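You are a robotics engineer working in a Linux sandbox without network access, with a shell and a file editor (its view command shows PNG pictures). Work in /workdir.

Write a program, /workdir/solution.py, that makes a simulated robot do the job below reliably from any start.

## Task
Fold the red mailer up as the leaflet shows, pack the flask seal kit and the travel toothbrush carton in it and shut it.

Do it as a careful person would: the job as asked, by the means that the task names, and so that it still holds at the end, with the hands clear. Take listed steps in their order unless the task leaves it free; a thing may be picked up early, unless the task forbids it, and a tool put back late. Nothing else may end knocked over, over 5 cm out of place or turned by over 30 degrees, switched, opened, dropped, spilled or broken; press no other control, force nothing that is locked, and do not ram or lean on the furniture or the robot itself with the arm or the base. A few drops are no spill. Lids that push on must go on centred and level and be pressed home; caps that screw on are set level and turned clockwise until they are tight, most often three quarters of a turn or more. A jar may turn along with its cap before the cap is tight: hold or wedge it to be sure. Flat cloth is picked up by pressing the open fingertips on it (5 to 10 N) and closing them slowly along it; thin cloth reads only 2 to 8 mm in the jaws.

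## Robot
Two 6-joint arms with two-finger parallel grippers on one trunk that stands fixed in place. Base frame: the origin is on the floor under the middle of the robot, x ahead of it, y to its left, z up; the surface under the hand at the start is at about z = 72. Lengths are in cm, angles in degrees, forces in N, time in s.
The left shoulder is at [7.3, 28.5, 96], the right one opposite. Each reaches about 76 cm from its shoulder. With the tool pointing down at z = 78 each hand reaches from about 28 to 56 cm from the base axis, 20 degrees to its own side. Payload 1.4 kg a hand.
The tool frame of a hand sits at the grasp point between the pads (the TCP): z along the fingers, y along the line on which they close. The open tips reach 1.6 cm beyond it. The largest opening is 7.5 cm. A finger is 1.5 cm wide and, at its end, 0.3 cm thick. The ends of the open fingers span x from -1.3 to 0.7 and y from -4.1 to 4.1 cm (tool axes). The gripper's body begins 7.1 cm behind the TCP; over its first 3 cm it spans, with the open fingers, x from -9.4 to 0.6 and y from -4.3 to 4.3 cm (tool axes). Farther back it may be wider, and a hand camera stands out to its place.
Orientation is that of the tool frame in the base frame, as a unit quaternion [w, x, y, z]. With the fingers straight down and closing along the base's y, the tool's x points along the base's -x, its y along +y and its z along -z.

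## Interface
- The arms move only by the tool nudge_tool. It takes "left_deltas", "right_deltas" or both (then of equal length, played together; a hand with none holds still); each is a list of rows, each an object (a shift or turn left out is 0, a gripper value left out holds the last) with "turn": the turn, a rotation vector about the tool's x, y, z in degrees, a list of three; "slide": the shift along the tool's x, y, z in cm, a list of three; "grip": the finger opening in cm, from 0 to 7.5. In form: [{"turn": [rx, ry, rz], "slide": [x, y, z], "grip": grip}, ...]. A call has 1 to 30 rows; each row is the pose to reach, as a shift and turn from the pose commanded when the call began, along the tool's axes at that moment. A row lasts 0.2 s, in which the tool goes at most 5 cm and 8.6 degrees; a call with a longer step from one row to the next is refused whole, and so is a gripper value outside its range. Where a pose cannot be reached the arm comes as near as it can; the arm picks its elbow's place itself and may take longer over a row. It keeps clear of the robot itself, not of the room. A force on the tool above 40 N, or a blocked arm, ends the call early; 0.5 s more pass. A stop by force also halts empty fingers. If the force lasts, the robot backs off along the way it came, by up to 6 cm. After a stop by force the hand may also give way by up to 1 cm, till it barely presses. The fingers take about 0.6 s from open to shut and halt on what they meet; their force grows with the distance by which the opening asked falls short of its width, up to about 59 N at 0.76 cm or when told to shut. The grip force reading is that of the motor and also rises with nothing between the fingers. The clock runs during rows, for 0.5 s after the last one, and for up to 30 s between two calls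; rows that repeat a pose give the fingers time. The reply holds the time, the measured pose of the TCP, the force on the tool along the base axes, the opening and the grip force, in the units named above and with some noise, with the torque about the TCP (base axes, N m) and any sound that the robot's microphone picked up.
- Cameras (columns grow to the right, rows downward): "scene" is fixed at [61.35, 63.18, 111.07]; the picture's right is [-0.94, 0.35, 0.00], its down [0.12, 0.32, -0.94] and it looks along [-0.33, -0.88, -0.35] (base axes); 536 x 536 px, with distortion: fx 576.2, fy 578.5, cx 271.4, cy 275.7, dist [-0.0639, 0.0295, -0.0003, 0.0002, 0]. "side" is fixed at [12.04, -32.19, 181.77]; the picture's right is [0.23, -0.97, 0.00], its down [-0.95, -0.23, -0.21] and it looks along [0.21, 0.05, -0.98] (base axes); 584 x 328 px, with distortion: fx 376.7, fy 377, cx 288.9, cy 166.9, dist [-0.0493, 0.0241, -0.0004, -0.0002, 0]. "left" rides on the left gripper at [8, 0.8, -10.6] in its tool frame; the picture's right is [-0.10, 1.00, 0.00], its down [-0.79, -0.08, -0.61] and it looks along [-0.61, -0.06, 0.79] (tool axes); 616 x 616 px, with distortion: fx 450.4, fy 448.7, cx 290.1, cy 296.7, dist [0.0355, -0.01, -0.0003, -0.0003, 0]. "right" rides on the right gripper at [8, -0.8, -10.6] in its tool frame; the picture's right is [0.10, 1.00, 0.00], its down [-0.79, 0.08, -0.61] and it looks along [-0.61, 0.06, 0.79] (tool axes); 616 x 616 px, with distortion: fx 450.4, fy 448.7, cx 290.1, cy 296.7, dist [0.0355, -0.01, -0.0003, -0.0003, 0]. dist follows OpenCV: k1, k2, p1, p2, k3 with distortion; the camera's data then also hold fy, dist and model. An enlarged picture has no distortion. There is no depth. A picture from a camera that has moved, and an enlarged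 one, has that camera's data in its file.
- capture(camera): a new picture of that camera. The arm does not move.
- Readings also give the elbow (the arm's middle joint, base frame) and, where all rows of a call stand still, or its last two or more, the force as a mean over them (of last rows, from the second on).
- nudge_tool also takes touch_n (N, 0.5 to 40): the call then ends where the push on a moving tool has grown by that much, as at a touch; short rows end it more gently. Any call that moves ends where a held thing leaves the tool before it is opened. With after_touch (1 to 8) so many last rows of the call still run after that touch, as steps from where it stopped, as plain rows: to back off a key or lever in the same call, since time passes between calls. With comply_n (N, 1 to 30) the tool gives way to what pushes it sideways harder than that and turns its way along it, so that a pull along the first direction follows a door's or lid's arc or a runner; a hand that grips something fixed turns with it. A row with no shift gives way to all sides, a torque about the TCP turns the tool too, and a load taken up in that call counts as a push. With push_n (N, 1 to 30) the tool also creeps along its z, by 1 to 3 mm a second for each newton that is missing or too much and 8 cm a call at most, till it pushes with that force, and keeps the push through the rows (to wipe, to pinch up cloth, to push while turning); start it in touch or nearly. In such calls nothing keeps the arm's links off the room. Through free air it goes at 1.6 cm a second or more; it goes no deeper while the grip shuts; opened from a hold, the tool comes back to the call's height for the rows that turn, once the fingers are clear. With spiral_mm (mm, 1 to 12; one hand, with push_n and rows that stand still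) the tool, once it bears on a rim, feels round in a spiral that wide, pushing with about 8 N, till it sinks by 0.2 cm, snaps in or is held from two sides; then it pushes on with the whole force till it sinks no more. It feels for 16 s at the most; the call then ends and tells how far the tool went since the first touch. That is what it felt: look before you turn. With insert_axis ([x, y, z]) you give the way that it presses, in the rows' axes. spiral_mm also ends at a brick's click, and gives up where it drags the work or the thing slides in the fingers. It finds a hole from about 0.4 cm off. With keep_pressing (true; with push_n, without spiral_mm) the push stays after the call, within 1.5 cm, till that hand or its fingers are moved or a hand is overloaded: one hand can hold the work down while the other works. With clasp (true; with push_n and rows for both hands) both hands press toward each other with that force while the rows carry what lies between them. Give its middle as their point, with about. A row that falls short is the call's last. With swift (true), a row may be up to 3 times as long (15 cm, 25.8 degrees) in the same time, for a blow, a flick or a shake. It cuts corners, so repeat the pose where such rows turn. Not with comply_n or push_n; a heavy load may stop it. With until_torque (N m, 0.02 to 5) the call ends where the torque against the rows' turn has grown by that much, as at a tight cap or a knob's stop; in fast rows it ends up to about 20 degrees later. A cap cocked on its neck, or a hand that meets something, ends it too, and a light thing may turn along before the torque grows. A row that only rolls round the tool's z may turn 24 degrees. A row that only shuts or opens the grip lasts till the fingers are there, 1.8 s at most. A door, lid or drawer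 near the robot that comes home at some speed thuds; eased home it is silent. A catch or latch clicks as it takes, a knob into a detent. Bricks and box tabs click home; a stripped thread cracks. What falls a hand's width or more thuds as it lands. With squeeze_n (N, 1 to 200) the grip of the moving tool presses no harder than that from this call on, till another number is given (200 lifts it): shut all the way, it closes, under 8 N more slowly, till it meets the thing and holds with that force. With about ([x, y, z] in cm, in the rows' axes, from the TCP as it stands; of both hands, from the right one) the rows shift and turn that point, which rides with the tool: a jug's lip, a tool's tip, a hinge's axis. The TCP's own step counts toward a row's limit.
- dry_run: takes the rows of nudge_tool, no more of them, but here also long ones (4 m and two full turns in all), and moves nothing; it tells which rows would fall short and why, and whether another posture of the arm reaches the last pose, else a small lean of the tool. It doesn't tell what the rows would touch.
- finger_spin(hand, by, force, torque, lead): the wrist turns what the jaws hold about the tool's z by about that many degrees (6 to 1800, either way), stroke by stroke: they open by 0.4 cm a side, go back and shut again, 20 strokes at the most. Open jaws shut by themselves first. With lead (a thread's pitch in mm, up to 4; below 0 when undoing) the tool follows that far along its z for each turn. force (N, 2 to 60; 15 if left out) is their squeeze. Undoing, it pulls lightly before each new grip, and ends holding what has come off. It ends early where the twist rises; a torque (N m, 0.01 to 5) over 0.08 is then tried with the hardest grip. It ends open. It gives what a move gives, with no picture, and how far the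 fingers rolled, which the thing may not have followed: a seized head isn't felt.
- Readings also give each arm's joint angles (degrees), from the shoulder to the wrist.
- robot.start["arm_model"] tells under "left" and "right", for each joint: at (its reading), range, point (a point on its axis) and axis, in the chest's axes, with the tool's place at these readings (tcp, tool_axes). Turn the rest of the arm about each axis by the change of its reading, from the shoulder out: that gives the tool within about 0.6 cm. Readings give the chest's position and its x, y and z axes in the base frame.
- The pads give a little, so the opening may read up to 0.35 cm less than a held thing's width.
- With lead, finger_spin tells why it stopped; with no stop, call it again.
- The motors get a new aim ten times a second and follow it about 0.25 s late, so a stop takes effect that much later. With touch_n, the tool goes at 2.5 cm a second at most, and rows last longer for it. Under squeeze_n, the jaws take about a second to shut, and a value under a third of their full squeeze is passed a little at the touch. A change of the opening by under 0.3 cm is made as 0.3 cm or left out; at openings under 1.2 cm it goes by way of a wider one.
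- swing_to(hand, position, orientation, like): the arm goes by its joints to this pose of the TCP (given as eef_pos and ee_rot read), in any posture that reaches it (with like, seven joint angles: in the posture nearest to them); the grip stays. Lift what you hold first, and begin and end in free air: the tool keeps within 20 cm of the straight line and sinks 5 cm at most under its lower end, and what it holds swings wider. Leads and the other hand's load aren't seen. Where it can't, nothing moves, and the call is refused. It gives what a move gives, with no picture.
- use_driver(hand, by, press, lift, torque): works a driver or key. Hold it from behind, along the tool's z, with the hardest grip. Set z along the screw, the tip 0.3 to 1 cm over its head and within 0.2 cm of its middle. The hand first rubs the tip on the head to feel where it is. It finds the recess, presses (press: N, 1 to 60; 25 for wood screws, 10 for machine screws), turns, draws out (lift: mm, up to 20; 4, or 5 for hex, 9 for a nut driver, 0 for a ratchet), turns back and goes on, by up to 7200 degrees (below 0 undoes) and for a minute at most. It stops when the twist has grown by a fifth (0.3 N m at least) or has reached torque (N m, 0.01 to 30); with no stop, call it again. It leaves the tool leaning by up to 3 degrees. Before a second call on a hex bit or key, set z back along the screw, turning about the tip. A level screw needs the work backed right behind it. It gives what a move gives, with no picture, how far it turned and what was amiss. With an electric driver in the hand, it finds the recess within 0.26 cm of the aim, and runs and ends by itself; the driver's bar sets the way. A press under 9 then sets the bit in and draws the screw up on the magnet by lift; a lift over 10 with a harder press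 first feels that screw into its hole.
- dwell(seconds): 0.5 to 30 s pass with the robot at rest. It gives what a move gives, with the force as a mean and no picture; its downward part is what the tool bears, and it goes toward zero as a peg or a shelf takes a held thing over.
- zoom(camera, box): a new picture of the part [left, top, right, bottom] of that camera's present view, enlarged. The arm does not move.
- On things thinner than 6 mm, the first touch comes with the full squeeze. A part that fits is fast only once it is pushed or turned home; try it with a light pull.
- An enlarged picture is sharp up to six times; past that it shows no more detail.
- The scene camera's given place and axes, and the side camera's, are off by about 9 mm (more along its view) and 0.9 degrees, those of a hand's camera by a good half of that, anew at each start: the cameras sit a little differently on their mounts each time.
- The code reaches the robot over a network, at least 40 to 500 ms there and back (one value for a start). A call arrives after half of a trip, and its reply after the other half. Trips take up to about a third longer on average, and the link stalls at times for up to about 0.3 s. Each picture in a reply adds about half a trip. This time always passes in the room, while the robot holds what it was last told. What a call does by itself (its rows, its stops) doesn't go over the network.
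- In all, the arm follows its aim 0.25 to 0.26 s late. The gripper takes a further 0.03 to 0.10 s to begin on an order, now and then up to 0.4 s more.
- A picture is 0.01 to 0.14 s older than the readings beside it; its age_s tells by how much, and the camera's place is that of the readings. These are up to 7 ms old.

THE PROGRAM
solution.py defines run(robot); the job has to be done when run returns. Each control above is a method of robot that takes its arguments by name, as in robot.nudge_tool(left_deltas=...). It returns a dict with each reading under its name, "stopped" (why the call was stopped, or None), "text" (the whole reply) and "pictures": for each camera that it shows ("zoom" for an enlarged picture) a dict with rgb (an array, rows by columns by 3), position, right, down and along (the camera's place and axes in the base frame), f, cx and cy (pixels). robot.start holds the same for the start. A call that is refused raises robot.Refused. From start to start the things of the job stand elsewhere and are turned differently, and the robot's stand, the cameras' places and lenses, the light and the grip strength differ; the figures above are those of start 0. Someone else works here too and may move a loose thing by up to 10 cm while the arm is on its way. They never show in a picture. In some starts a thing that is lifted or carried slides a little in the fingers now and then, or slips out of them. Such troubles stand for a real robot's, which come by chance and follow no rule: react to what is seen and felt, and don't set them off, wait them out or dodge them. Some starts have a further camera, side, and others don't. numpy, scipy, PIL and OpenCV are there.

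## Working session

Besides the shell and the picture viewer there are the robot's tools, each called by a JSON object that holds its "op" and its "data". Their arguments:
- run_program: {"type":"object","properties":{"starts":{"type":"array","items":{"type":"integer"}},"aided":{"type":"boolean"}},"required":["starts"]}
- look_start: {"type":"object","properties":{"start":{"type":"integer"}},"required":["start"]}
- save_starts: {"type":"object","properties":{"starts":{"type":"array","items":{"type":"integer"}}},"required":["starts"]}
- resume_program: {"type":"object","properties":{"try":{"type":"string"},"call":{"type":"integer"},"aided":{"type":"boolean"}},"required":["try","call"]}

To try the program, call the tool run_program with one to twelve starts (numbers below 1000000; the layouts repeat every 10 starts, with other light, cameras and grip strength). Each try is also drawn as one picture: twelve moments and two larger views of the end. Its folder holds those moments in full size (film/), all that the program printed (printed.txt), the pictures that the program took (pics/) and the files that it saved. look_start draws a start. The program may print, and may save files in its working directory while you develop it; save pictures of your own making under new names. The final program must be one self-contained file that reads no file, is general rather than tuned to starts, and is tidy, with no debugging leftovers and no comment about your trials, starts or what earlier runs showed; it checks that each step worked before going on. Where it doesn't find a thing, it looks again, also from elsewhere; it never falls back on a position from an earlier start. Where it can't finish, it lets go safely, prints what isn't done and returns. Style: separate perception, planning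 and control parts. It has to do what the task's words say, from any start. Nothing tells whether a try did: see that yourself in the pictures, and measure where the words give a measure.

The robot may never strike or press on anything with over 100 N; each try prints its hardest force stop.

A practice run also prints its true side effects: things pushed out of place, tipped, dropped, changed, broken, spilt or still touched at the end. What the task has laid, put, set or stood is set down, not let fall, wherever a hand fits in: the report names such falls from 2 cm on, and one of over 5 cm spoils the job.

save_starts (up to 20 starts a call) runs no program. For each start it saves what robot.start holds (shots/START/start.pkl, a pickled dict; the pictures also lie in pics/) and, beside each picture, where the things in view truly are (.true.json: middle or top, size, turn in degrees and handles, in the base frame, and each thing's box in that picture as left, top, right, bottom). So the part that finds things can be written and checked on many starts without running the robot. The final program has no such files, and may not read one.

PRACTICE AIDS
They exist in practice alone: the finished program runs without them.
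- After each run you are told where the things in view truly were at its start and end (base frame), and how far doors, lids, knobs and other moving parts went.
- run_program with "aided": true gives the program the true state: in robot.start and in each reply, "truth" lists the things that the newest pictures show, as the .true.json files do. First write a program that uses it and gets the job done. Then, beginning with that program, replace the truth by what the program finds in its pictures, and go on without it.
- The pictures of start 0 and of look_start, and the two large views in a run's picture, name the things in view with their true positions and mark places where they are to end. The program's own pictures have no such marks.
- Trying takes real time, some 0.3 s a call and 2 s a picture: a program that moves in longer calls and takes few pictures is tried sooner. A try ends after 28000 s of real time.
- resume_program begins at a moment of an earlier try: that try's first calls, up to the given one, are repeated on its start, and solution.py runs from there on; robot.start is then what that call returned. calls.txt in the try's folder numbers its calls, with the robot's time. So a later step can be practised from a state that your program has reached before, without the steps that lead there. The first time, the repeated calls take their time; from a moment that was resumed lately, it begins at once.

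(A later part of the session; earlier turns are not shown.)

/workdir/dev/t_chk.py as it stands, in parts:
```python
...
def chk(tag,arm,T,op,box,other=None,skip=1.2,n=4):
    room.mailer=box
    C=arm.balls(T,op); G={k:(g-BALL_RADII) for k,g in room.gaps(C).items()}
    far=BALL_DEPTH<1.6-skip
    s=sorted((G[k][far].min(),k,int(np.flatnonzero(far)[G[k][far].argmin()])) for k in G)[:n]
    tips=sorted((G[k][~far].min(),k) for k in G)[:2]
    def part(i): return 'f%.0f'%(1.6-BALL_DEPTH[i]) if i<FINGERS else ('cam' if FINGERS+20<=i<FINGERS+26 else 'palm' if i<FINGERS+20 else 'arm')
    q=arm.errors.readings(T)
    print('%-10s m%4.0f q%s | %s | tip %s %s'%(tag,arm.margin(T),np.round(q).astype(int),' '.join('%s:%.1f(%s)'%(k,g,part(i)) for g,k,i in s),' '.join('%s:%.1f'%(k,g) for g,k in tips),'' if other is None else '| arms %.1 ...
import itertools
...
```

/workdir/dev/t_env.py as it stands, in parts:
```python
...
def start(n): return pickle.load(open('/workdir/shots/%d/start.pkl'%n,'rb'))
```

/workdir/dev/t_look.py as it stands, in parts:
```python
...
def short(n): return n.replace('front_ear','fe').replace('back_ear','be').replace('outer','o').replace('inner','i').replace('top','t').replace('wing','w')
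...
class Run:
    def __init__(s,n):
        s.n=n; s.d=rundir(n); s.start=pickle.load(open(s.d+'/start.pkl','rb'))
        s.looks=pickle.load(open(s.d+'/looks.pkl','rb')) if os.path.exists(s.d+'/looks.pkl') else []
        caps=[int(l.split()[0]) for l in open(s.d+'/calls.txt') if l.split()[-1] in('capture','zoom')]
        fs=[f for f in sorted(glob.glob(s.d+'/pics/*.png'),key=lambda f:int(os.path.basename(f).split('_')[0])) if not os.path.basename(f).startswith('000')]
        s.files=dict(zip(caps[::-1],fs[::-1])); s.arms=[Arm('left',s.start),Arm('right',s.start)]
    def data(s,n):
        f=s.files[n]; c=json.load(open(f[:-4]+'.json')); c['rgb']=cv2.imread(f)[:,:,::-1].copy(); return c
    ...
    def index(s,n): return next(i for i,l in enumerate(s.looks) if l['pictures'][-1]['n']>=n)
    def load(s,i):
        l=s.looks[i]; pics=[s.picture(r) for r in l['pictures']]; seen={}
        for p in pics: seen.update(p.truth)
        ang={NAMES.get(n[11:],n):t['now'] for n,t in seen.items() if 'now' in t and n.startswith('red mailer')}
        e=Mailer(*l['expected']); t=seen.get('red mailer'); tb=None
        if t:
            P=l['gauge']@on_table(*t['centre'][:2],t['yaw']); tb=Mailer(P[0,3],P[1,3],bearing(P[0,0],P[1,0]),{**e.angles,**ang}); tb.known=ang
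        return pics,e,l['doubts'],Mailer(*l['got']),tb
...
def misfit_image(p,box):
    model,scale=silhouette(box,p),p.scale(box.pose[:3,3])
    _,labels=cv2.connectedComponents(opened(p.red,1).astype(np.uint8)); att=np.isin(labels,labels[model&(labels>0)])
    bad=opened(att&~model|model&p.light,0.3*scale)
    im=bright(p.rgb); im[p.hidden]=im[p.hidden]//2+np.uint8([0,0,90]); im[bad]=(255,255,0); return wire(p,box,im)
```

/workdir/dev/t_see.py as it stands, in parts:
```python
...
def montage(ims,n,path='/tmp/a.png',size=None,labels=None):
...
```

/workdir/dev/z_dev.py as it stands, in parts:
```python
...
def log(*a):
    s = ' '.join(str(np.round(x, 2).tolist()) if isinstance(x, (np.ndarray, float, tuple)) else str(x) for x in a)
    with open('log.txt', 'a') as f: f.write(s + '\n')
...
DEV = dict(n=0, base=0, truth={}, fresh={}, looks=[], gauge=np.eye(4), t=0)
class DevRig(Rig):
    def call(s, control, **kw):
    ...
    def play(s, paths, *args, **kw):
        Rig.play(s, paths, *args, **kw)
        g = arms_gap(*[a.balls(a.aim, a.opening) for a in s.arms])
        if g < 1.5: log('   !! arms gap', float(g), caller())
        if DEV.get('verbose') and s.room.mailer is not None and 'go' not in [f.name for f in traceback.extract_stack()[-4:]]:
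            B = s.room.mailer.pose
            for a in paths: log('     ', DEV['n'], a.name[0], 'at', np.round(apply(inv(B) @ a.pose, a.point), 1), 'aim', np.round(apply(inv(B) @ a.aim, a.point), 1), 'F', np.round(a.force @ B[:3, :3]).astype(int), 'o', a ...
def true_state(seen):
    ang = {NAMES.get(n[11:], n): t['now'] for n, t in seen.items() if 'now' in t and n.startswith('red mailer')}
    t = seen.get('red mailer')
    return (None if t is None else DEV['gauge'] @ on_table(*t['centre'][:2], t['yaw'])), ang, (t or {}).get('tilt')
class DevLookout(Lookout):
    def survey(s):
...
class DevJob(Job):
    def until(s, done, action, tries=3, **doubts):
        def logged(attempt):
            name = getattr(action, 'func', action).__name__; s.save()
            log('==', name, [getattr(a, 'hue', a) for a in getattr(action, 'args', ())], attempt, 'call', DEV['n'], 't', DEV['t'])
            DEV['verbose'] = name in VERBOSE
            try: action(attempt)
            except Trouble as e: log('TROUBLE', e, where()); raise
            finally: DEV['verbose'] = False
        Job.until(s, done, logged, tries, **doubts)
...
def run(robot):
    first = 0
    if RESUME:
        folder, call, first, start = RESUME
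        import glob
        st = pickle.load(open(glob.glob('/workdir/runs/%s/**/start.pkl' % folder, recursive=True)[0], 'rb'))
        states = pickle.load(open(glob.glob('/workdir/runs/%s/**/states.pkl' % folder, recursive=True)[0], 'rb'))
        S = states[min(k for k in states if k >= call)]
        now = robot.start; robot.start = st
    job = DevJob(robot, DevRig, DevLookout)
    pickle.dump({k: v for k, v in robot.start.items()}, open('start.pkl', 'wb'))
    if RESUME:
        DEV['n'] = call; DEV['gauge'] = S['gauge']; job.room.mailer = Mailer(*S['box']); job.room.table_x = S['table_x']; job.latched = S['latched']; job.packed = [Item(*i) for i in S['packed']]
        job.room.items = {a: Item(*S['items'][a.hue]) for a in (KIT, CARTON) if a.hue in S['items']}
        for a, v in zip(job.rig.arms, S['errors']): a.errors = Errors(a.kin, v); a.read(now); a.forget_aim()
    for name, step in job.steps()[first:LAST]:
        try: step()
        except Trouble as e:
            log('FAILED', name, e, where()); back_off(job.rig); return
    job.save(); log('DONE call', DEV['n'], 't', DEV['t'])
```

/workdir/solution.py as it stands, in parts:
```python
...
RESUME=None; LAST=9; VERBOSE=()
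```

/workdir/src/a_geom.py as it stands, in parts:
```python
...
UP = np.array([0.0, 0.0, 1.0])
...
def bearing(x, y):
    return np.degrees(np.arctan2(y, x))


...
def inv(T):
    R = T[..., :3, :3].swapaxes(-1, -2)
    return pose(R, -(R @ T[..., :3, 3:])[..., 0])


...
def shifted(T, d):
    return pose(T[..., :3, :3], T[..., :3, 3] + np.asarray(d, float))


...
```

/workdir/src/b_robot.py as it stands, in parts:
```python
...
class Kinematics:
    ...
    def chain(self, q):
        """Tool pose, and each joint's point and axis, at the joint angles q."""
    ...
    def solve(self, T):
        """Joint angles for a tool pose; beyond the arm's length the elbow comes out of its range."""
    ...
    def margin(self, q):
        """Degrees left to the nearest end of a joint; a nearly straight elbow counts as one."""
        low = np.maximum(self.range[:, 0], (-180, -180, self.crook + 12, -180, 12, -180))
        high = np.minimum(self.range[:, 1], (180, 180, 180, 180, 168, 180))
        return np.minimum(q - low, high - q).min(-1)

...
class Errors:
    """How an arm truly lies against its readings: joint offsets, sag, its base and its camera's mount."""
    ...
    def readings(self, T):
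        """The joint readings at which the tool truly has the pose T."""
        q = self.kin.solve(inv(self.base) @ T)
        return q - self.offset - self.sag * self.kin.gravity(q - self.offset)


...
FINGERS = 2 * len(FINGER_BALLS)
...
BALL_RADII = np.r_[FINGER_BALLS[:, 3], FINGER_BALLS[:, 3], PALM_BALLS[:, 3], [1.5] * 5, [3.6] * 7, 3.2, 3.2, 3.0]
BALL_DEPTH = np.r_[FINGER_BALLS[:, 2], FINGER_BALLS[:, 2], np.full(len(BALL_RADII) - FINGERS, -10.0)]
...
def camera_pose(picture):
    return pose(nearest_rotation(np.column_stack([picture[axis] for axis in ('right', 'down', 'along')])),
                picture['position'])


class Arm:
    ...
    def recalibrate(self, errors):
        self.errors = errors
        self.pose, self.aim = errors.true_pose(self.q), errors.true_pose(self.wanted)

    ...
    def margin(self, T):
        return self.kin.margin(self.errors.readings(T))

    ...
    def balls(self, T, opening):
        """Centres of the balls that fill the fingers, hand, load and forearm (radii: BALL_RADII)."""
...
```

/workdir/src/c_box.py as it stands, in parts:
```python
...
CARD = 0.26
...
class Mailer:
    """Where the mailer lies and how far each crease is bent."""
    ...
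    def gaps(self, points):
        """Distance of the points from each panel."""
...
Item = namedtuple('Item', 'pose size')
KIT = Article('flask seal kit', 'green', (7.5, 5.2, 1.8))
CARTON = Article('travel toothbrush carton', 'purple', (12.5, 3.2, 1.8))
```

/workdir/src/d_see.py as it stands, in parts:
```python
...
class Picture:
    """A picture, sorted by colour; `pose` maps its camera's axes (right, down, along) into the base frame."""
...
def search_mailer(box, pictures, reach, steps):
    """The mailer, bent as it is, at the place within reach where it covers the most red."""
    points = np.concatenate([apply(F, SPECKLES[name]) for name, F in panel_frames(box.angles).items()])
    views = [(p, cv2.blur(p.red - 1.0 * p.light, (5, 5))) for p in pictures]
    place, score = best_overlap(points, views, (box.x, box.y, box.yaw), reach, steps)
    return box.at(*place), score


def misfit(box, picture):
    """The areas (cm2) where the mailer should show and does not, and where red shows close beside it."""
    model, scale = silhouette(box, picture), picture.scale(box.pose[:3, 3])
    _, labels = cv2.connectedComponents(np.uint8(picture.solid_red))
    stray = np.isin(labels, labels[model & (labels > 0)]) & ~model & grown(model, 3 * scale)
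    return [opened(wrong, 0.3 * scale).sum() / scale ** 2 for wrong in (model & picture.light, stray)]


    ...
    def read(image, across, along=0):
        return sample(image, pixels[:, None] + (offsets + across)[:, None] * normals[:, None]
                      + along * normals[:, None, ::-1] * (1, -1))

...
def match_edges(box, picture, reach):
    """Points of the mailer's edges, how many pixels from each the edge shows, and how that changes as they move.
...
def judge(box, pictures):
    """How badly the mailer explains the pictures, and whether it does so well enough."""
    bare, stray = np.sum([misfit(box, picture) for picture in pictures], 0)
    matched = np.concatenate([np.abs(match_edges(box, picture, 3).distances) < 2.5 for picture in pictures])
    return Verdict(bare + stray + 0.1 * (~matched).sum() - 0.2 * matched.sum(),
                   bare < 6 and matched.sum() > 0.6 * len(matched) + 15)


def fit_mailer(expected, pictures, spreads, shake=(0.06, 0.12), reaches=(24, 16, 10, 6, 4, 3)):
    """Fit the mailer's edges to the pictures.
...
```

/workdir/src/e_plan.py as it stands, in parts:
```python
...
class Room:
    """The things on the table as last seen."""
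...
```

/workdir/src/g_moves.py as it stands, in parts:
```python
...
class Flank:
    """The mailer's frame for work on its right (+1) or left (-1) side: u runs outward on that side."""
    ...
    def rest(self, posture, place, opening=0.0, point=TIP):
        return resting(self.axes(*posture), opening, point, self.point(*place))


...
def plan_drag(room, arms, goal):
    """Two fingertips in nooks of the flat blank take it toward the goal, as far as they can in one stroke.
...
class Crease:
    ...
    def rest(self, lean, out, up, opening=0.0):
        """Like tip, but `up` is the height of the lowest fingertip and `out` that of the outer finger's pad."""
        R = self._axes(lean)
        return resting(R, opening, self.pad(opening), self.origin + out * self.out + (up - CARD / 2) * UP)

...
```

View /workdir/runs/063_start4/film.png

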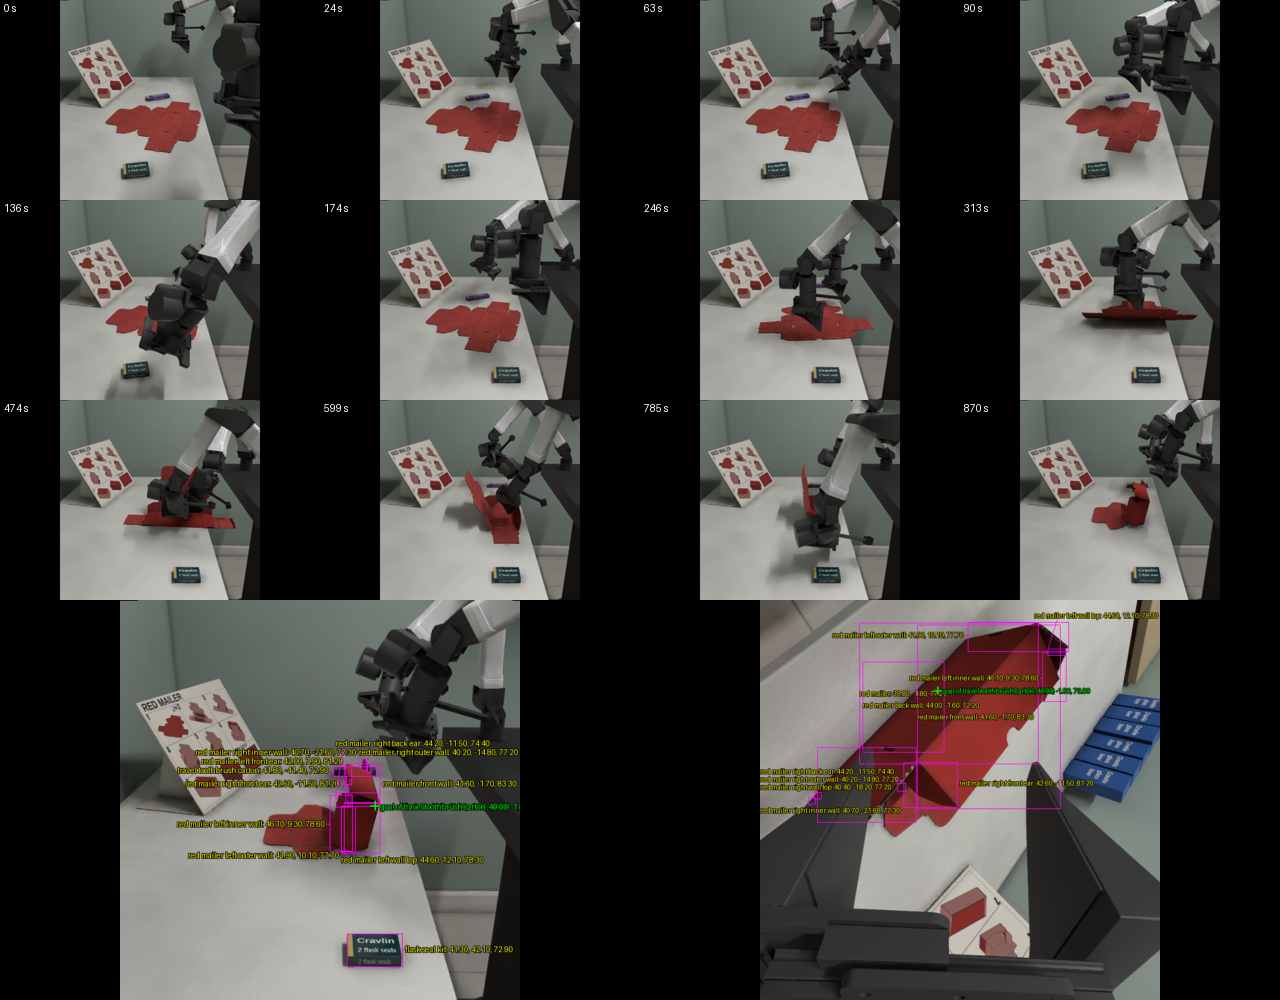

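```bash
cd /workdir; python3 - <<'EOF'
s=open('dev/z_dev.py').read()
s=s.replace("""'F', np.round(a.force @ B[:3, :3]).astype(int), 'o', a.opening)
""","""'F', np.round(a.force @ B[:3, :3]).astype(int), 'o', a.opening)
            if SPY and 'settle' not in [f.name for f in traceback.extract_stack()[-4:]]:
                s.call('capture', camera=SPY); P, ang, tilt = true_state(DEV['last']); old = DEV.setdefault('spied', {})
                new = {k: a for k, a in ang.items() if abs(a - old.get(k, 0)) > 1.6}; old.update(new); D = inv(B) @ P if P is not None else np.eye(4)
                log('          true', '(%.1f %.1f %.0f)' % (D[0, 3], D[1, 3], bearing(D[0, 0], D[1, 0])), 'tilt%d' % tilt if tilt else '', ' '.join('%s=%.0f' % (short(k), a) for k, a in sorted(new.items())))
""")
s=s.replace("'go' not in [f.name for f in traceback.extract_stack()[-4:]]","'go' not in [f.name for f in traceback.extract_stack()[-4:]]")
s=s.replace("folder, call, first, start = RESUME","folder, call, first = RESUME")
s=s.replace("""            try: action(attempt)
""","""            DEV['actions'] = DEV.get('actions', 0) + 1
            if DEV['actions'] > ACTIONS: raise StopIteration
            try: action(attempt)
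""")
s=s.replace("""        except Trouble as e:
            log('FAILED'""","""        except StopIteration: break
        except Trouble as e:
            log('FAILED'""")
open('dev/z_dev.py','w').write(s)
s=open('dev/mk').read().replace('VERBOSE=()"; echo','VERBOSE=(); SPY=None; ACTIONS=999"; echo')
open('dev/mk','w').write(s)
EOF
dev/mk "RESUME=('063_start4',277,4); VERBOSE=('_roll_side',); SPY='side'; ACTIONS=1"
cat > /tmp/s9.py <<'EOF'
exec(open('/workdir/dev/t_look.py').read())
r=Run(sys.argv[1]); ims=[];lab=[]
box=Mailer(*map(float,sys.argv[2:5]))
for n in sorted(r.files)[:22]:
    d=r.data(n); cam=os.path.basename(r.files[n])[:-4].split('_')[1]
    arm=r.arms[cam=='right']; arm.pose=camera_pose(d)@inv(arm.mount); arm.opening=7.5
    p=Picture(d,[arm],cam); p.rgb=d['rgb']
    b,_=search_mailer(box,[p],(10,10,12),(1.25,1.25,4))
    b,cov=fit_mailer(b,[p],{'place':1e-3,'yaw':1e-3},(2.,4.),(40,30,22,16,10,6,4,3,3))
    m=np.abs(match_edges(b,p,3).distances)<2.5
    print(n,cam,'sd %.2f'%np.sqrt(np.diag(cov)[3:6].max()),judge(b,[p]).sound,m.sum(),len(m),np.round(misfit(b,p),1))
    if np.diag(cov)[3:6].max()>.09 or not judge(b,[p]).sound: ims.append(misfit_image(p,b)); lab.append(n)
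montage(ims,3,size=(400,400),labels=lab)
EOF
python3 /tmp/s9.py 63.9 48.8 11.6 -146
```

```text
5 left sd 0.16 True 140 140 [0. 0.]
7 left sd 0.13 True 130 130 [0. 0.]
9 left sd 0.33 True 88 88 [0. 0.]
12 left sd 0.03 True 227 234 [0. 0.]
14 left sd 0.05 True 256 261 [0. 0.]
16 left sd 0.12 True 152 154 [0. 0.]
19 left sd 0.05 True 218 219 [0. 0.]
21 left sd 0.07 True 305 307 [0. 0.]
23 left sd 0.07 True 305 312 [0. 0.]
25 left sd 0.13 True 167 168 [0. 0.]
27 left sd 0.24 True 164 165 [0. 0.]
30 right sd 0.11 True 173 175 [0. 0.]
33 right sd 0.42 False 153 267 [10.8 62.8]
35 right sd 0.04 True 243 250 [0.  0.5]
38 right sd 0.91 False 65 286 [ 69.1 128.8]
40 right sd 0.15 True 116 116 [0. 0.]
42 right sd 0.15 True 151 151 [2. 0.]
44 right sd 1.11 False 37 132 [3.2 4.2]
47 right sd 0.18 True 100 100 [0. 0.]
49 right sd 0.13 True 150 150 [0. 0.]
52 right sd 0.38 False 88 217 [ 2.7 68.9]
55 right sd 0.26 False 78 178 [ 5.9 26.6]
```

View /tmp/a.png

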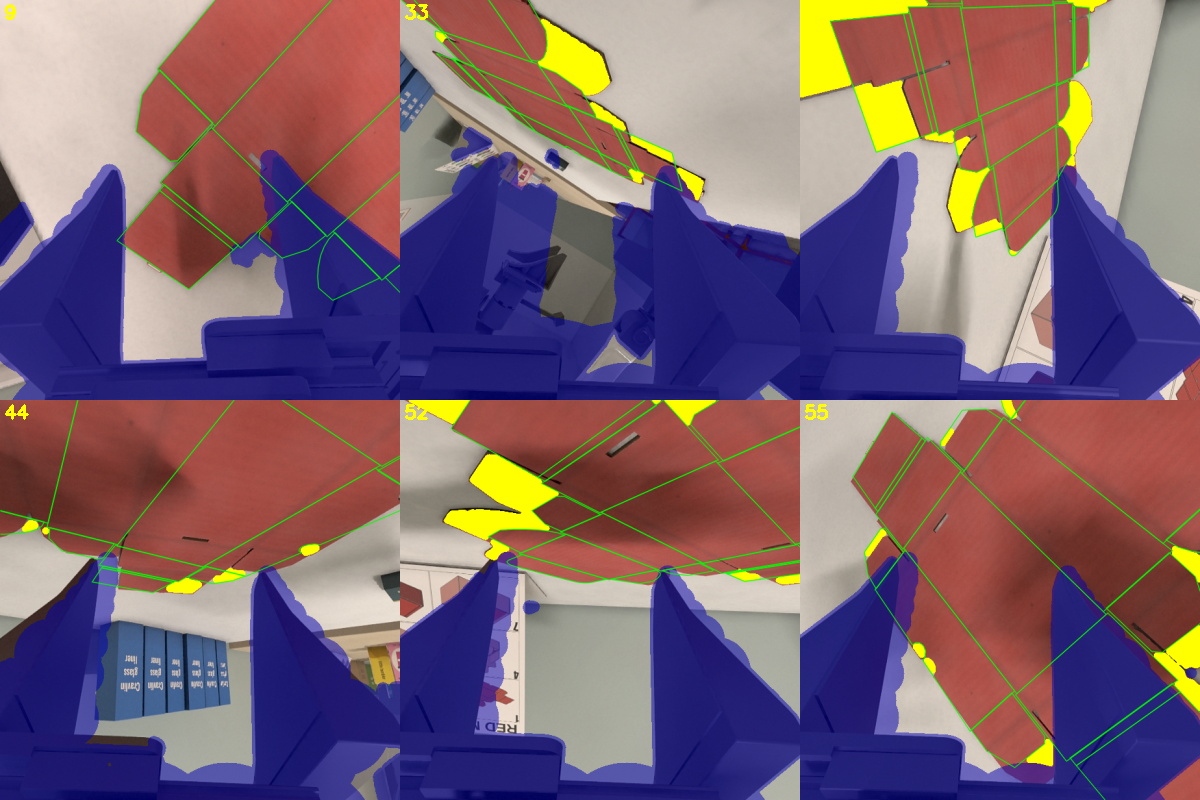

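{"op": "resume_program", "data": {"try": "063_start4", "call": 277, "aided": true}}

```text
start 4: the program ran to its end; ended at 868 s after 74 calls; force stops 0; side effects: none; picture: runs/064_start4/film.png
truly, at the start (base frame, cm): red mailer middle [45.6, 6.1, 72.1], turned -102.0 degrees; flask seal kit middle [56.2, 40.2, 72.9], turned -168.0 degrees; red mailer inside top [46.0, 6.0, 72.3], turned -102.0 degrees; travel toothbrush carton middle [52.6, -21.5, 72.9], turned -156.0 degrees; red mailer right inner wall middle [41.3, -13.3, 72.1], turned to -0.0 degrees (shut 90.0, open 0.0); red mailer right wall top middle [42.0, -10.0, 72.1], turned to -0.0 degrees (shut 90.0, open 0.0); red mailer left inner wall middle [49.9, 25.5, 72.1], turned to -0.0 degrees (shut 90.0, open 0.0)
truly, at the end (base frame, cm): red mailer middle [39.7, -1.5, 77.2], turned -90.0 degrees; flask seal kit middle [41.3, 42.1, 72.9], turned -179.0 degrees; red mailer inside top [39.9, -1.5, 76.8], turned -90.0 degrees; travel toothbrush carton middle [41.8, -41.4, 72.9], turned 180.0 degrees; red mailer right front ear middle [42.2, -11.3, 81.2], turned to 80.9 degrees (shut 90.0, open 0.0); red mailer left front ear middle [42.1, 8.1, 81.2], turned to 87.8 degrees (shut 90.0, open 0.0); red mailer right outer wall middle [39.8, -14.5, 77.2], turned to 0.9 degrees (shut 90.0, open 0.0); red mailer right wall top middle [39.9, -18.0, 77.2], turned to 0.8 degrees (shut 90.0, open 0.0); red mailer right inner wall middle [40.1, -21.3, 77.3], turned to 0.9 degrees (shut 90.0, open 0.0); red mailer front wall middle [41.5, -1.5, 83.3], turned to 81.9 degrees (shut 90.0, open 0.0); red mailer left outer wall middle [42.0, 10.3, 77.7], turned to 52.4 degrees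 (shut 90.0, open 0.0); red mailer left wall top middle [44.8, 12.3, 78.3], turned to 34.7 degrees (shut 90.0, open 0.0); red mailer left inner wall middle [46.2, 9.4, 78.7], turned to 71.0 degrees (shut 90.0, open 0.0); red mailer right back ear middle [43.8, -11.3, 74.4], turned to 80.4 degrees (shut 90.0, open 0.0); red mailer back wall middle [43.9, -1.4, 72.2], turned to 77.5 degrees (shut 90.0, open 0.0); red mailer right lid wing middle [52.1, -12.4, 72.2], turned to 1.0 degrees (shut 90.0, open 0.0)
truly, parts that move: red mailer right inner wall turns from 90 (shut) to 0 (open) degrees: -0 at the start, -0.1 to 0.9 on the way, 0.9 at the end; red mailer right wall top turns from 90 (shut) to 0 (open) degrees: -0 at the start, -0.1 to 0.8 on the way, 0.8 at the end; red mailer left inner wall turns from 90 (shut) to 0 (open) degrees: -0 at the start, -0 to 120.1 on the way, 71 at the end; red mailer right outer wall turns from 90 (shut) to 0 (open) degrees: -0 at the start, -1.4 to 2.4 on the way, 0.9 at the end; red mailer right front ear turns from 90 (shut) to 0 (open) degrees: -0 at the start, -4.8 to 138.4 on the way, 80.9 at the end; red mailer right back ear turns from 90 (shut) to 0 (open) degrees: 0 at the start, -5.9 to 136.7 on the way, 80.4 at the end; red mailer right lid wing turns from 90 (shut) to 0 (open) degrees: 0 at the start, -5.4 to 13.8 on the way, 1 at the end; red mailer left front ear turns from 90 (shut) to 0 (open) degrees: -0 at the start, -4.8 to 157.3 on the way, 87.8 at the end
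```

```bash
cd /workdir; dev/lg 64
```

```text
--- 064_start4
== _roll_side [-1] 0 call 277 t 0
      282 r at [4.6, -6.6, 3.5] aim [4.6, -6.5, 3.5] F [1, -1, 1] o 3.8
      283 r at [4.5, -6.5, 3.5] aim [4.6, -6.5, 3.5] F [1, -1, 1] o 0.26
          true (-0.1 0.1 -1)  back=61 beL=84 beR=81 front=68 feL=94 feR=81
      285 r at [4.7, -5.6, 3.5] aim [4.6, -5.4, 3.8] F [1, -2, 11] o 0.26
          true (-0.1 0.1 -1)  front=86
      288 l at [-11.4, 5.7, 11.6] aim [-11.5, 6.0, 11.9] F [-1, 4, -3] o 0.0
          true (-0.1 0.1 -1) tilt2 back=93 front=88 wL=4
      290 l at [-16.6, 9.8, 12.1] aim [-16.5, 9.7, 12.0] F [2, -4, 1] o 0.0
          true (-0.1 0.1 -1)  back=80 front=86 wL=2
      293 l at [-24.6, -2.6, 0.7] aim [-24.6, -2.4, 0.8] F [1, 0, 1] o 0.0
      294 r at [5.0, -6.0, 5.2] aim [4.8, -5.7, 5.3] F [-2, 2, -3] o 0.26
          true (0.1 -0.4 -1) tilt7 back=79 front=76
      296 l at [-21.1, -1.9, 0.5] aim [-20.4, -2.4, 0.6] F [-4, 2, -2] o 0.0
          true (0.9 -0.3 -1) tilt6 oL=2
      298 r at [5.5, -5.9, 3.5] aim [4.6, -5.3, 3.8] F [3, -2, 15] o 0.26
          true (0.9 -0.3 -2)  front=88 iL=3 oL=5 tL=4
#301 _roll_side box 41.2 -1.2 -93 err(0.2 -0.1 1)  oL=6/5
      302 l at [-7.9, -2.2, 7.5] aim [-9.5, -2.4, 7.4] F [-2, -2, 2] o 7.42
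          true (-0.1 0.1 -1)  beL=90 iL=33 oL=90 tL=54
      304 l at [-9.1, -2.4, 1.7] aim [-9.6, -2.4, 2.0] F [0, -1, 3] o 3.56
          true (-0.2 0.1 -1)  feL=92 iL=92 tL=67
      306 l at [-9.6, -2.5, 1.9] aim [-9.5, -2.4, 2.2] F [0, 1, 0] o 0.85
          true (-0.2 0.1 -1)  feL=90 iL=114
      308 r at [4.4, -5.3, 3.7] aim [3.6, -4.9, 3.8] F [3, -2, 3] o 0.26
          true (-0.2 0.1 -1)  tL=65
      310 r at [4.2, -5.2, 3.8] aim [3.6, -4.9, 3.8] F [2, -2, 1] o 3.46
          true (-0.2 0.1 -1)  iL=115
      312 r at [6.6, -5.0, 8.0] aim [6.5, -5.1, 7.9] F [-2, 1, -2] o 3.46
          true (-0.2 0.1 -1)  
      316 r at [11.6, 7.0, 11.5] aim [11.5, 7.0, 11.8] F [1, 6, -4] o 0.0
          true (-0.0 -0.0 -1)  back=80 lid=5 wR=14
      318 l at [-9.8, -2.8, 2.8] aim [-9.5, -2.4, 3.0] F [-1, 0, -2] o 1.36
          true (-0.4 -0.5 -3) tilt2 back=84 lid=2 tL=61 wR=3
      320 l at [-9.8, -2.8, 2.9] aim [-9.5, -2.4, 3.0] F [0, 0, 0] o 0.88
          true (-0.3 -0.1 -1) tilt1 iL=117 wR=7
      322 l at [-9.9, -3.1, 2.0] aim [-9.5, -2.4, 2.5] F [-1, -1, 16] o 0.88
          true (-0.3 -0.4 -1)  tL=63 wR=4
      324 l at [-10.0, -3.1, 1.4] aim [-9.5, -2.4, 2.0] F [-1, -1, 22] o 0.88
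          true (-0.3 -0.4 -1)  iL=115
      326 l at [-10.2, -3.4, 0.5] aim [-9.5, -2.4, 1.5] F [-1, 0, 26] o 0.88
          true (-0.3 -0.4 -1)  tL=66
      328 l at [-10.0, -2.9, 0.8] aim [-9.5, -2.4, 1.5] F [0, 0, -1] o 3.02
          true (-1.4 -0.5 -2)  front=84 iL=105 tL=55 wR=1
      330 l at [-9.8, -1.8, 7.7] aim [-9.4, -1.5, 8.2] F [-1, -1, -1] o 0.83
          true (-0.3 0.5 -1) tilt9 iL=120 tL=60
      332 l at [-9.6, -1.6, 7.1] aim [-9.4, -1.5, 7.4] F [0, -1, 0] o 0.83
      333 l at [-9.4, -1.6, 7.3] aim [-9.2, -1.4, 7.6] F [-1, -1, 0] o 0.83
      334 l at [-9.4, -1.5, 7.3] aim [-9.2, -1.3, 7.7] F [-1, 0, -1] o 0.83
      335 l at [-10.1, -2.7, 4.4] aim [-9.2, -1.3, 7.0] F [-2, -2, 1] o 0.83
          true (-0.7 -0.1 1) tilt12 wR=-5
      337 l at [-10.5, -3.4, 3.3] aim [-9.2, -1.3, 7.0] F [-2, -2, 4] o 0.85
          true (-1.0 -0.8 1) tilt13 back=91 oR=2
      339 l at [-9.6, -2.1, 10.8] aim [-9.2, -1.9, 10.9] F [-1, 1, -3] o 0.83
          true (-0.2 0.5 0) tilt9 oR=-1 wR=-1
      341 r at [16.6, 9.9, 12.1] aim [16.5, 9.8, 12.0] F [0, 4, -3] o 0.0
          true (-0.2 0.5 0) tilt9 
#347  box 45.6 -1.5 -90 err(-0.5 5.3 1) tilt78 BAD front=83/82 beL=89/84 oL=90/52 tL=92/35 iL=87/71
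#351  box 46.4 -2.5 -90 err(0.5 6.1 1) tilt78 BAD front=89/82 back=88/78 beL=89/84 oL=90/52 tL=92/35 iL=87/71
FAILED rolling the side walls over the mailer does not look as it should roll_sides:1899 until:2104 until:1618 mailer:1466
```

```bash
cd /workdir; cat >> dev/t_look.py <<'EOF'
def restore(run,call):
    r=Run(run); S=pickle.load(open(r.d+'/states.pkl','rb')); S=S[min(k for k in S if k>=call)]
    room=Room(); room.mailer=Mailer(*S['box']); room.table_x=S['table_x']; room.items={a:Item(*S['items'][a.hue]) for a in (KIT,CARTON) if a.hue in S['items']}
    for a,v in zip(r.arms,S['errors']): a.recalibrate(Errors(a.kin,v))
    return r,room,r.arms[0],r.arms[1]
def put(arm,T,opening=None):
    arm.pose=arm.aim=T; arm.q=arm.wanted=arm.errors.readings(T)
    if opening is not None: arm.opening=opening
def part(i): return 'f%.0f'%(1.6-BALL_DEPTH[i]) if i<FINGERS else ('cam' if FINGERS+20<=i<FINGERS+26 else 'palm' if i<FINGERS+20 else 'load' if i<FINGERS+31 else 'arm%d'%(i-FINGERS-31))
def near(room,arm,T,op,n=3,skip=0):
    C=arm.balls(T,op); far=np.flatnonzero(BALL_DEPTH<1.6-skip); G={k:(g-BALL_RADII)[far] for k,g in room.gaps(C).items()}
    return 'm%.0f '%arm.margin(T)+' '.join('%s:%.1f(%s)'%(k,g,part(far[i])) for g,k,i in sorted((g.min(),k,g.argmin()) for k,g in G.items())[:n])
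def apart(a,Ta,oa,b,Tb,ob):
    A,B=a.balls(Ta,oa),b.balls(Tb,ob); d=np.linalg.norm(A[:,None]-B[None],axis=-1)-BALL_RADII[:,None]-BALL_RADII; i,j=np.unravel_index(d.argmin(),d.shape); return '%.1f(%s-%s)'%(d.min(),part(i),part(j))
EOF
cat > /tmp/t.py <<'EOF'
exec(open('/workdir/dev/t_look.py').read())
r,room,L,R=restore('63.0',87)
way,strokes=plan_drag(room,(L,R),(43,9,178)); print([n.place for n,_ in strokes.values()],len(way))
for i in range(0,len(way),2): print(i,round(way[i].yaw),apart(L,strokes[L][1][i],0,R,strokes[R][1][i],0),L.kin.solve(strokes[L][1][i]).round(),R.kin.solve(strokes[R][1][i]).round(),strokes[L][1][i][:2,3],strokes[R][1][i][:2,3])
print(''.join(open(r.d+'/calls.txt').readlines()[92:97]))
r,room,L,R=restore('63.0',158); pics,*_=r.load(r.index(158))
T=Flank(room.mailer,1).rest((35,-6,0),(5,2.6,CARD))
for h in (0,2.5,6,12): print(near(room,R,shifted(T,h*UP),0),'|',near(room,R,shifted(T,h*UP),7.5),apart(R,shifted(T,h*UP),0,L,L.pose,7.5))
EOF
python3 /tmp/t.py
```

```text
[array([-14.85,   5.9 ,   0.  ]), array([14.85, -5.9 ,  0.  ])] 23
0 -63 16.7(arm8-arm7) [45. 50. 91. 39. 90. -0.] [  3.  37. 116.  26.  90.   0.] [33.04  3.3 ] [ 35.84 -28.68]
2 -71 16.3(arm8-arm8) [39. 51. 88. 40. 90. -0.] [  8.  36. 119.  25.  90.   0.] [36.24  5.94] [ 34.64 -26.13]
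4 -79 15.9(arm8-arm8) [33. 54. 84. 42. 90.  0.] [ 14.  35. 121.  24.  90.   0.] [39.42  8.28] [ 33.46 -23.28]
6 -87 15.9(arm8-arm8) [28. 57. 77. 46. 90. -0.] [ 21.  35. 121.  24.  90.  -0.] [42.56 10.32] [ 32.34 -20.13]
8 -95 16.1(arm7-arm8) [24. 61. 68. 50. 90. -0.] [ 28.  36. 120.  24.  90.  -0.] [45.6  12.07] [ 31.32 -16.7 ]
10 -103 15.1(palm-arm8) [21. 65. 60. 53. 90.  0.] [ 35.  37. 117.  26.  90.   0.] [48.47 13.56] [ 30.44 -12.99]
12 -111 14.2(palm-arm8) [19. 66. 57. 51. 90. -0.] [ 41.  40. 111.  29.  90.   0.] [51.1  14.82] [29.73 -9.03]
14 -119 12.6(arm4-arm8) [17. 68. 54. 50. 90. -0.] [ 47.  44. 103.  33.  90.   0.] [53.54 15.85] [29.23 -4.83]
16 -127 10.3(arm3-arm8) [15. 69. 51. 48. 90.  0.] [52. 49. 93. 38. 90.  0.] [55.74 16.68] [28.96 -0.44]
18 -134 8.4(arm2-arm8) [16. 71. 48. 46. 90.  0.] [55. 53. 86. 41. 90. -0.] [57.04 15.62] [28.27  2.37]
20 -142 7.0(arm2-arm8) [18. 72. 46. 45. 90. -0.] [58. 55. 81. 44. 90.  0.] [57.74 13.58] [27.53  4.44]
22 -150 4.9(arm1-arm6) [20. 73. 44. 44. 90. -0.] [60. 59. 74. 47. 90.  0.] [58.16 11.46] [27.08  6.6 ]
93 236.3 s nudge_tool
94 239.6 s nudge_tool
95 240.7 s nudge_tool
96 242.1 s nudge_tool
97 248.9 s nudge_tool

m49 base:-0.0(f0) table:0.3(f0) wingR:0.6(palm) | m49 lid:-1.4(f7) wingR:-0.9(f7) back:-0.6(f5) 0.4(arm8-f1)
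m49 wingR:1.0(palm) lid:1.2(palm) flap:1.8(palm) | m49 lid:-1.4(f7) wingR:-1.3(f7) back:-0.3(f3) 0.3(arm8-f2)
m49 wingR:1.5(palm) flap:1.8(palm) lid:1.8(palm) | m49 wingR:-1.1(f7) lid:-1.1(f7) flap:-0.6(f7) -1.1(arm9-f7)
m47 flap:2.8(palm) lid:3.5(f5) wingR:3.6(f5) | m47 flap:-0.1(f7) lid:0.2(f4) wingR:0.6(f5) -3.7(arm8-palm)
```

```bash
cd /workdir; cat > /tmp/t.py <<'EOF'
exec(open('/workdir/dev/t_look.py').read())
r,room,L,R=restore('63.0',87)
way,strokes=plan_drag(room,(L,R),(43,9,178))
for a in (L,R):
    T=strokes[a][1][-1]; print(a.kin.chain(a.kin.solve(T))[1].round(1).tolist()); print(a.balls(T,0)[-10:].round(1).tolist())
print(r.start['arm_model']['left'])
EOF
python3 /tmp/t.py; ls runs/063_start0/film; python3 - <<'EOF'
import cv2,numpy as np,glob
fs=sorted(glob.glob('/workdir/runs/063_start0/film/*.png'))
ims=[cv2.imread(f) for f in fs[6:9]]+[cv2.resize(cv2.imread('/workdir/shots/0/pics/000_side.png'),(954,536))[:,:536]]
cv2.imwrite('/tmp/a.png',np.hstack([cv2.resize(i,(536,536)) for i in ims[:3]]))
EOF
```

```text
[[6.0, 30.0, 91.9], [7.9, 29.3, 96.0], [31.7, 20.9, 103.6], [54.9, 12.6, 97.8], [60.6, 10.6, 92.0], [58.2, 11.5, 87.4]]
[[31.7, 20.9, 103.6], [35.6, 19.5, 102.6], [39.4, 18.1, 101.6], [43.3, 16.7, 100.7], [47.2, 15.4, 99.7], [51.0, 14.0, 98.8], [54.9, 12.6, 97.8], [61.6, 10.3, 92.4], [64.2, 9.3, 93.3], [59.1, 11.1, 95.4]]
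[[6.0, -30.0, 91.9], [7.0, -28.3, 96.0], [18.2, -8.7, 109.8], [29.3, 10.4, 97.6], [31.2, 13.8, 90.2], [29.3, 10.4, 86.7]]
[[18.2, -8.7, 109.8], [20.1, -5.6, 107.7], [21.9, -2.4, 105.7], [23.8, 0.8, 103.7], [25.6, 4.0, 101.7], [27.4, 7.2, 99.6], [29.3, 10.4, 97.6], [31.8, 14.7, 90.2], [33.3, 17.3, 90.2], [31.0, 13.4, 93.9]]
{'at': [48.22, 25.25, 0.0, 74.94, 79.27, 90.26, 48.11], 'range': [[-148.0, 173.0], [-88.0, 118.0], [0.0, 0.0], [2.0, 175.0], [-88.0, 88.0], [2.0, 178.0], [-118.0, 118.0]], 'point': [[6.0, 30.0, -4.09], [7.33, 28.51, 0.0], [7.33, 28.51, 0.0], [14.83, 20.11, 23.88], [31.61, 1.34, 25.45], [34.29, -1.66, 18.09], [31.69, 1.27, 14.52]], 'axis': [[0.0, 0.0, -1.0], [0.7457, 0.6662, 0.0], [0.0, 0.0, 0.0], [0.7457, 0.6662, 0.0], [0.7457, 0.6662, 0.0], [0.6662, -0.7457, 0.0095], [-0.0098, 0.004, 0.9999]], 'slides': [False, False, False, False, False, False, False], 'tcp': [27.42, 1.23, 1.38], 'tool_axes': [[-1.0, 0.002, -0.0098], [0.002, 1.0, -0.004], [0.0098, -0.004, -0.9999]]}
00_0s.png
01_26s.png
02_57s.png
03_77s.png
04_112s.png
05_136s.png
06_177s.png
07_212s.png
08_271s.png
09_322s.png
10_406s.png
11_465s.png
```

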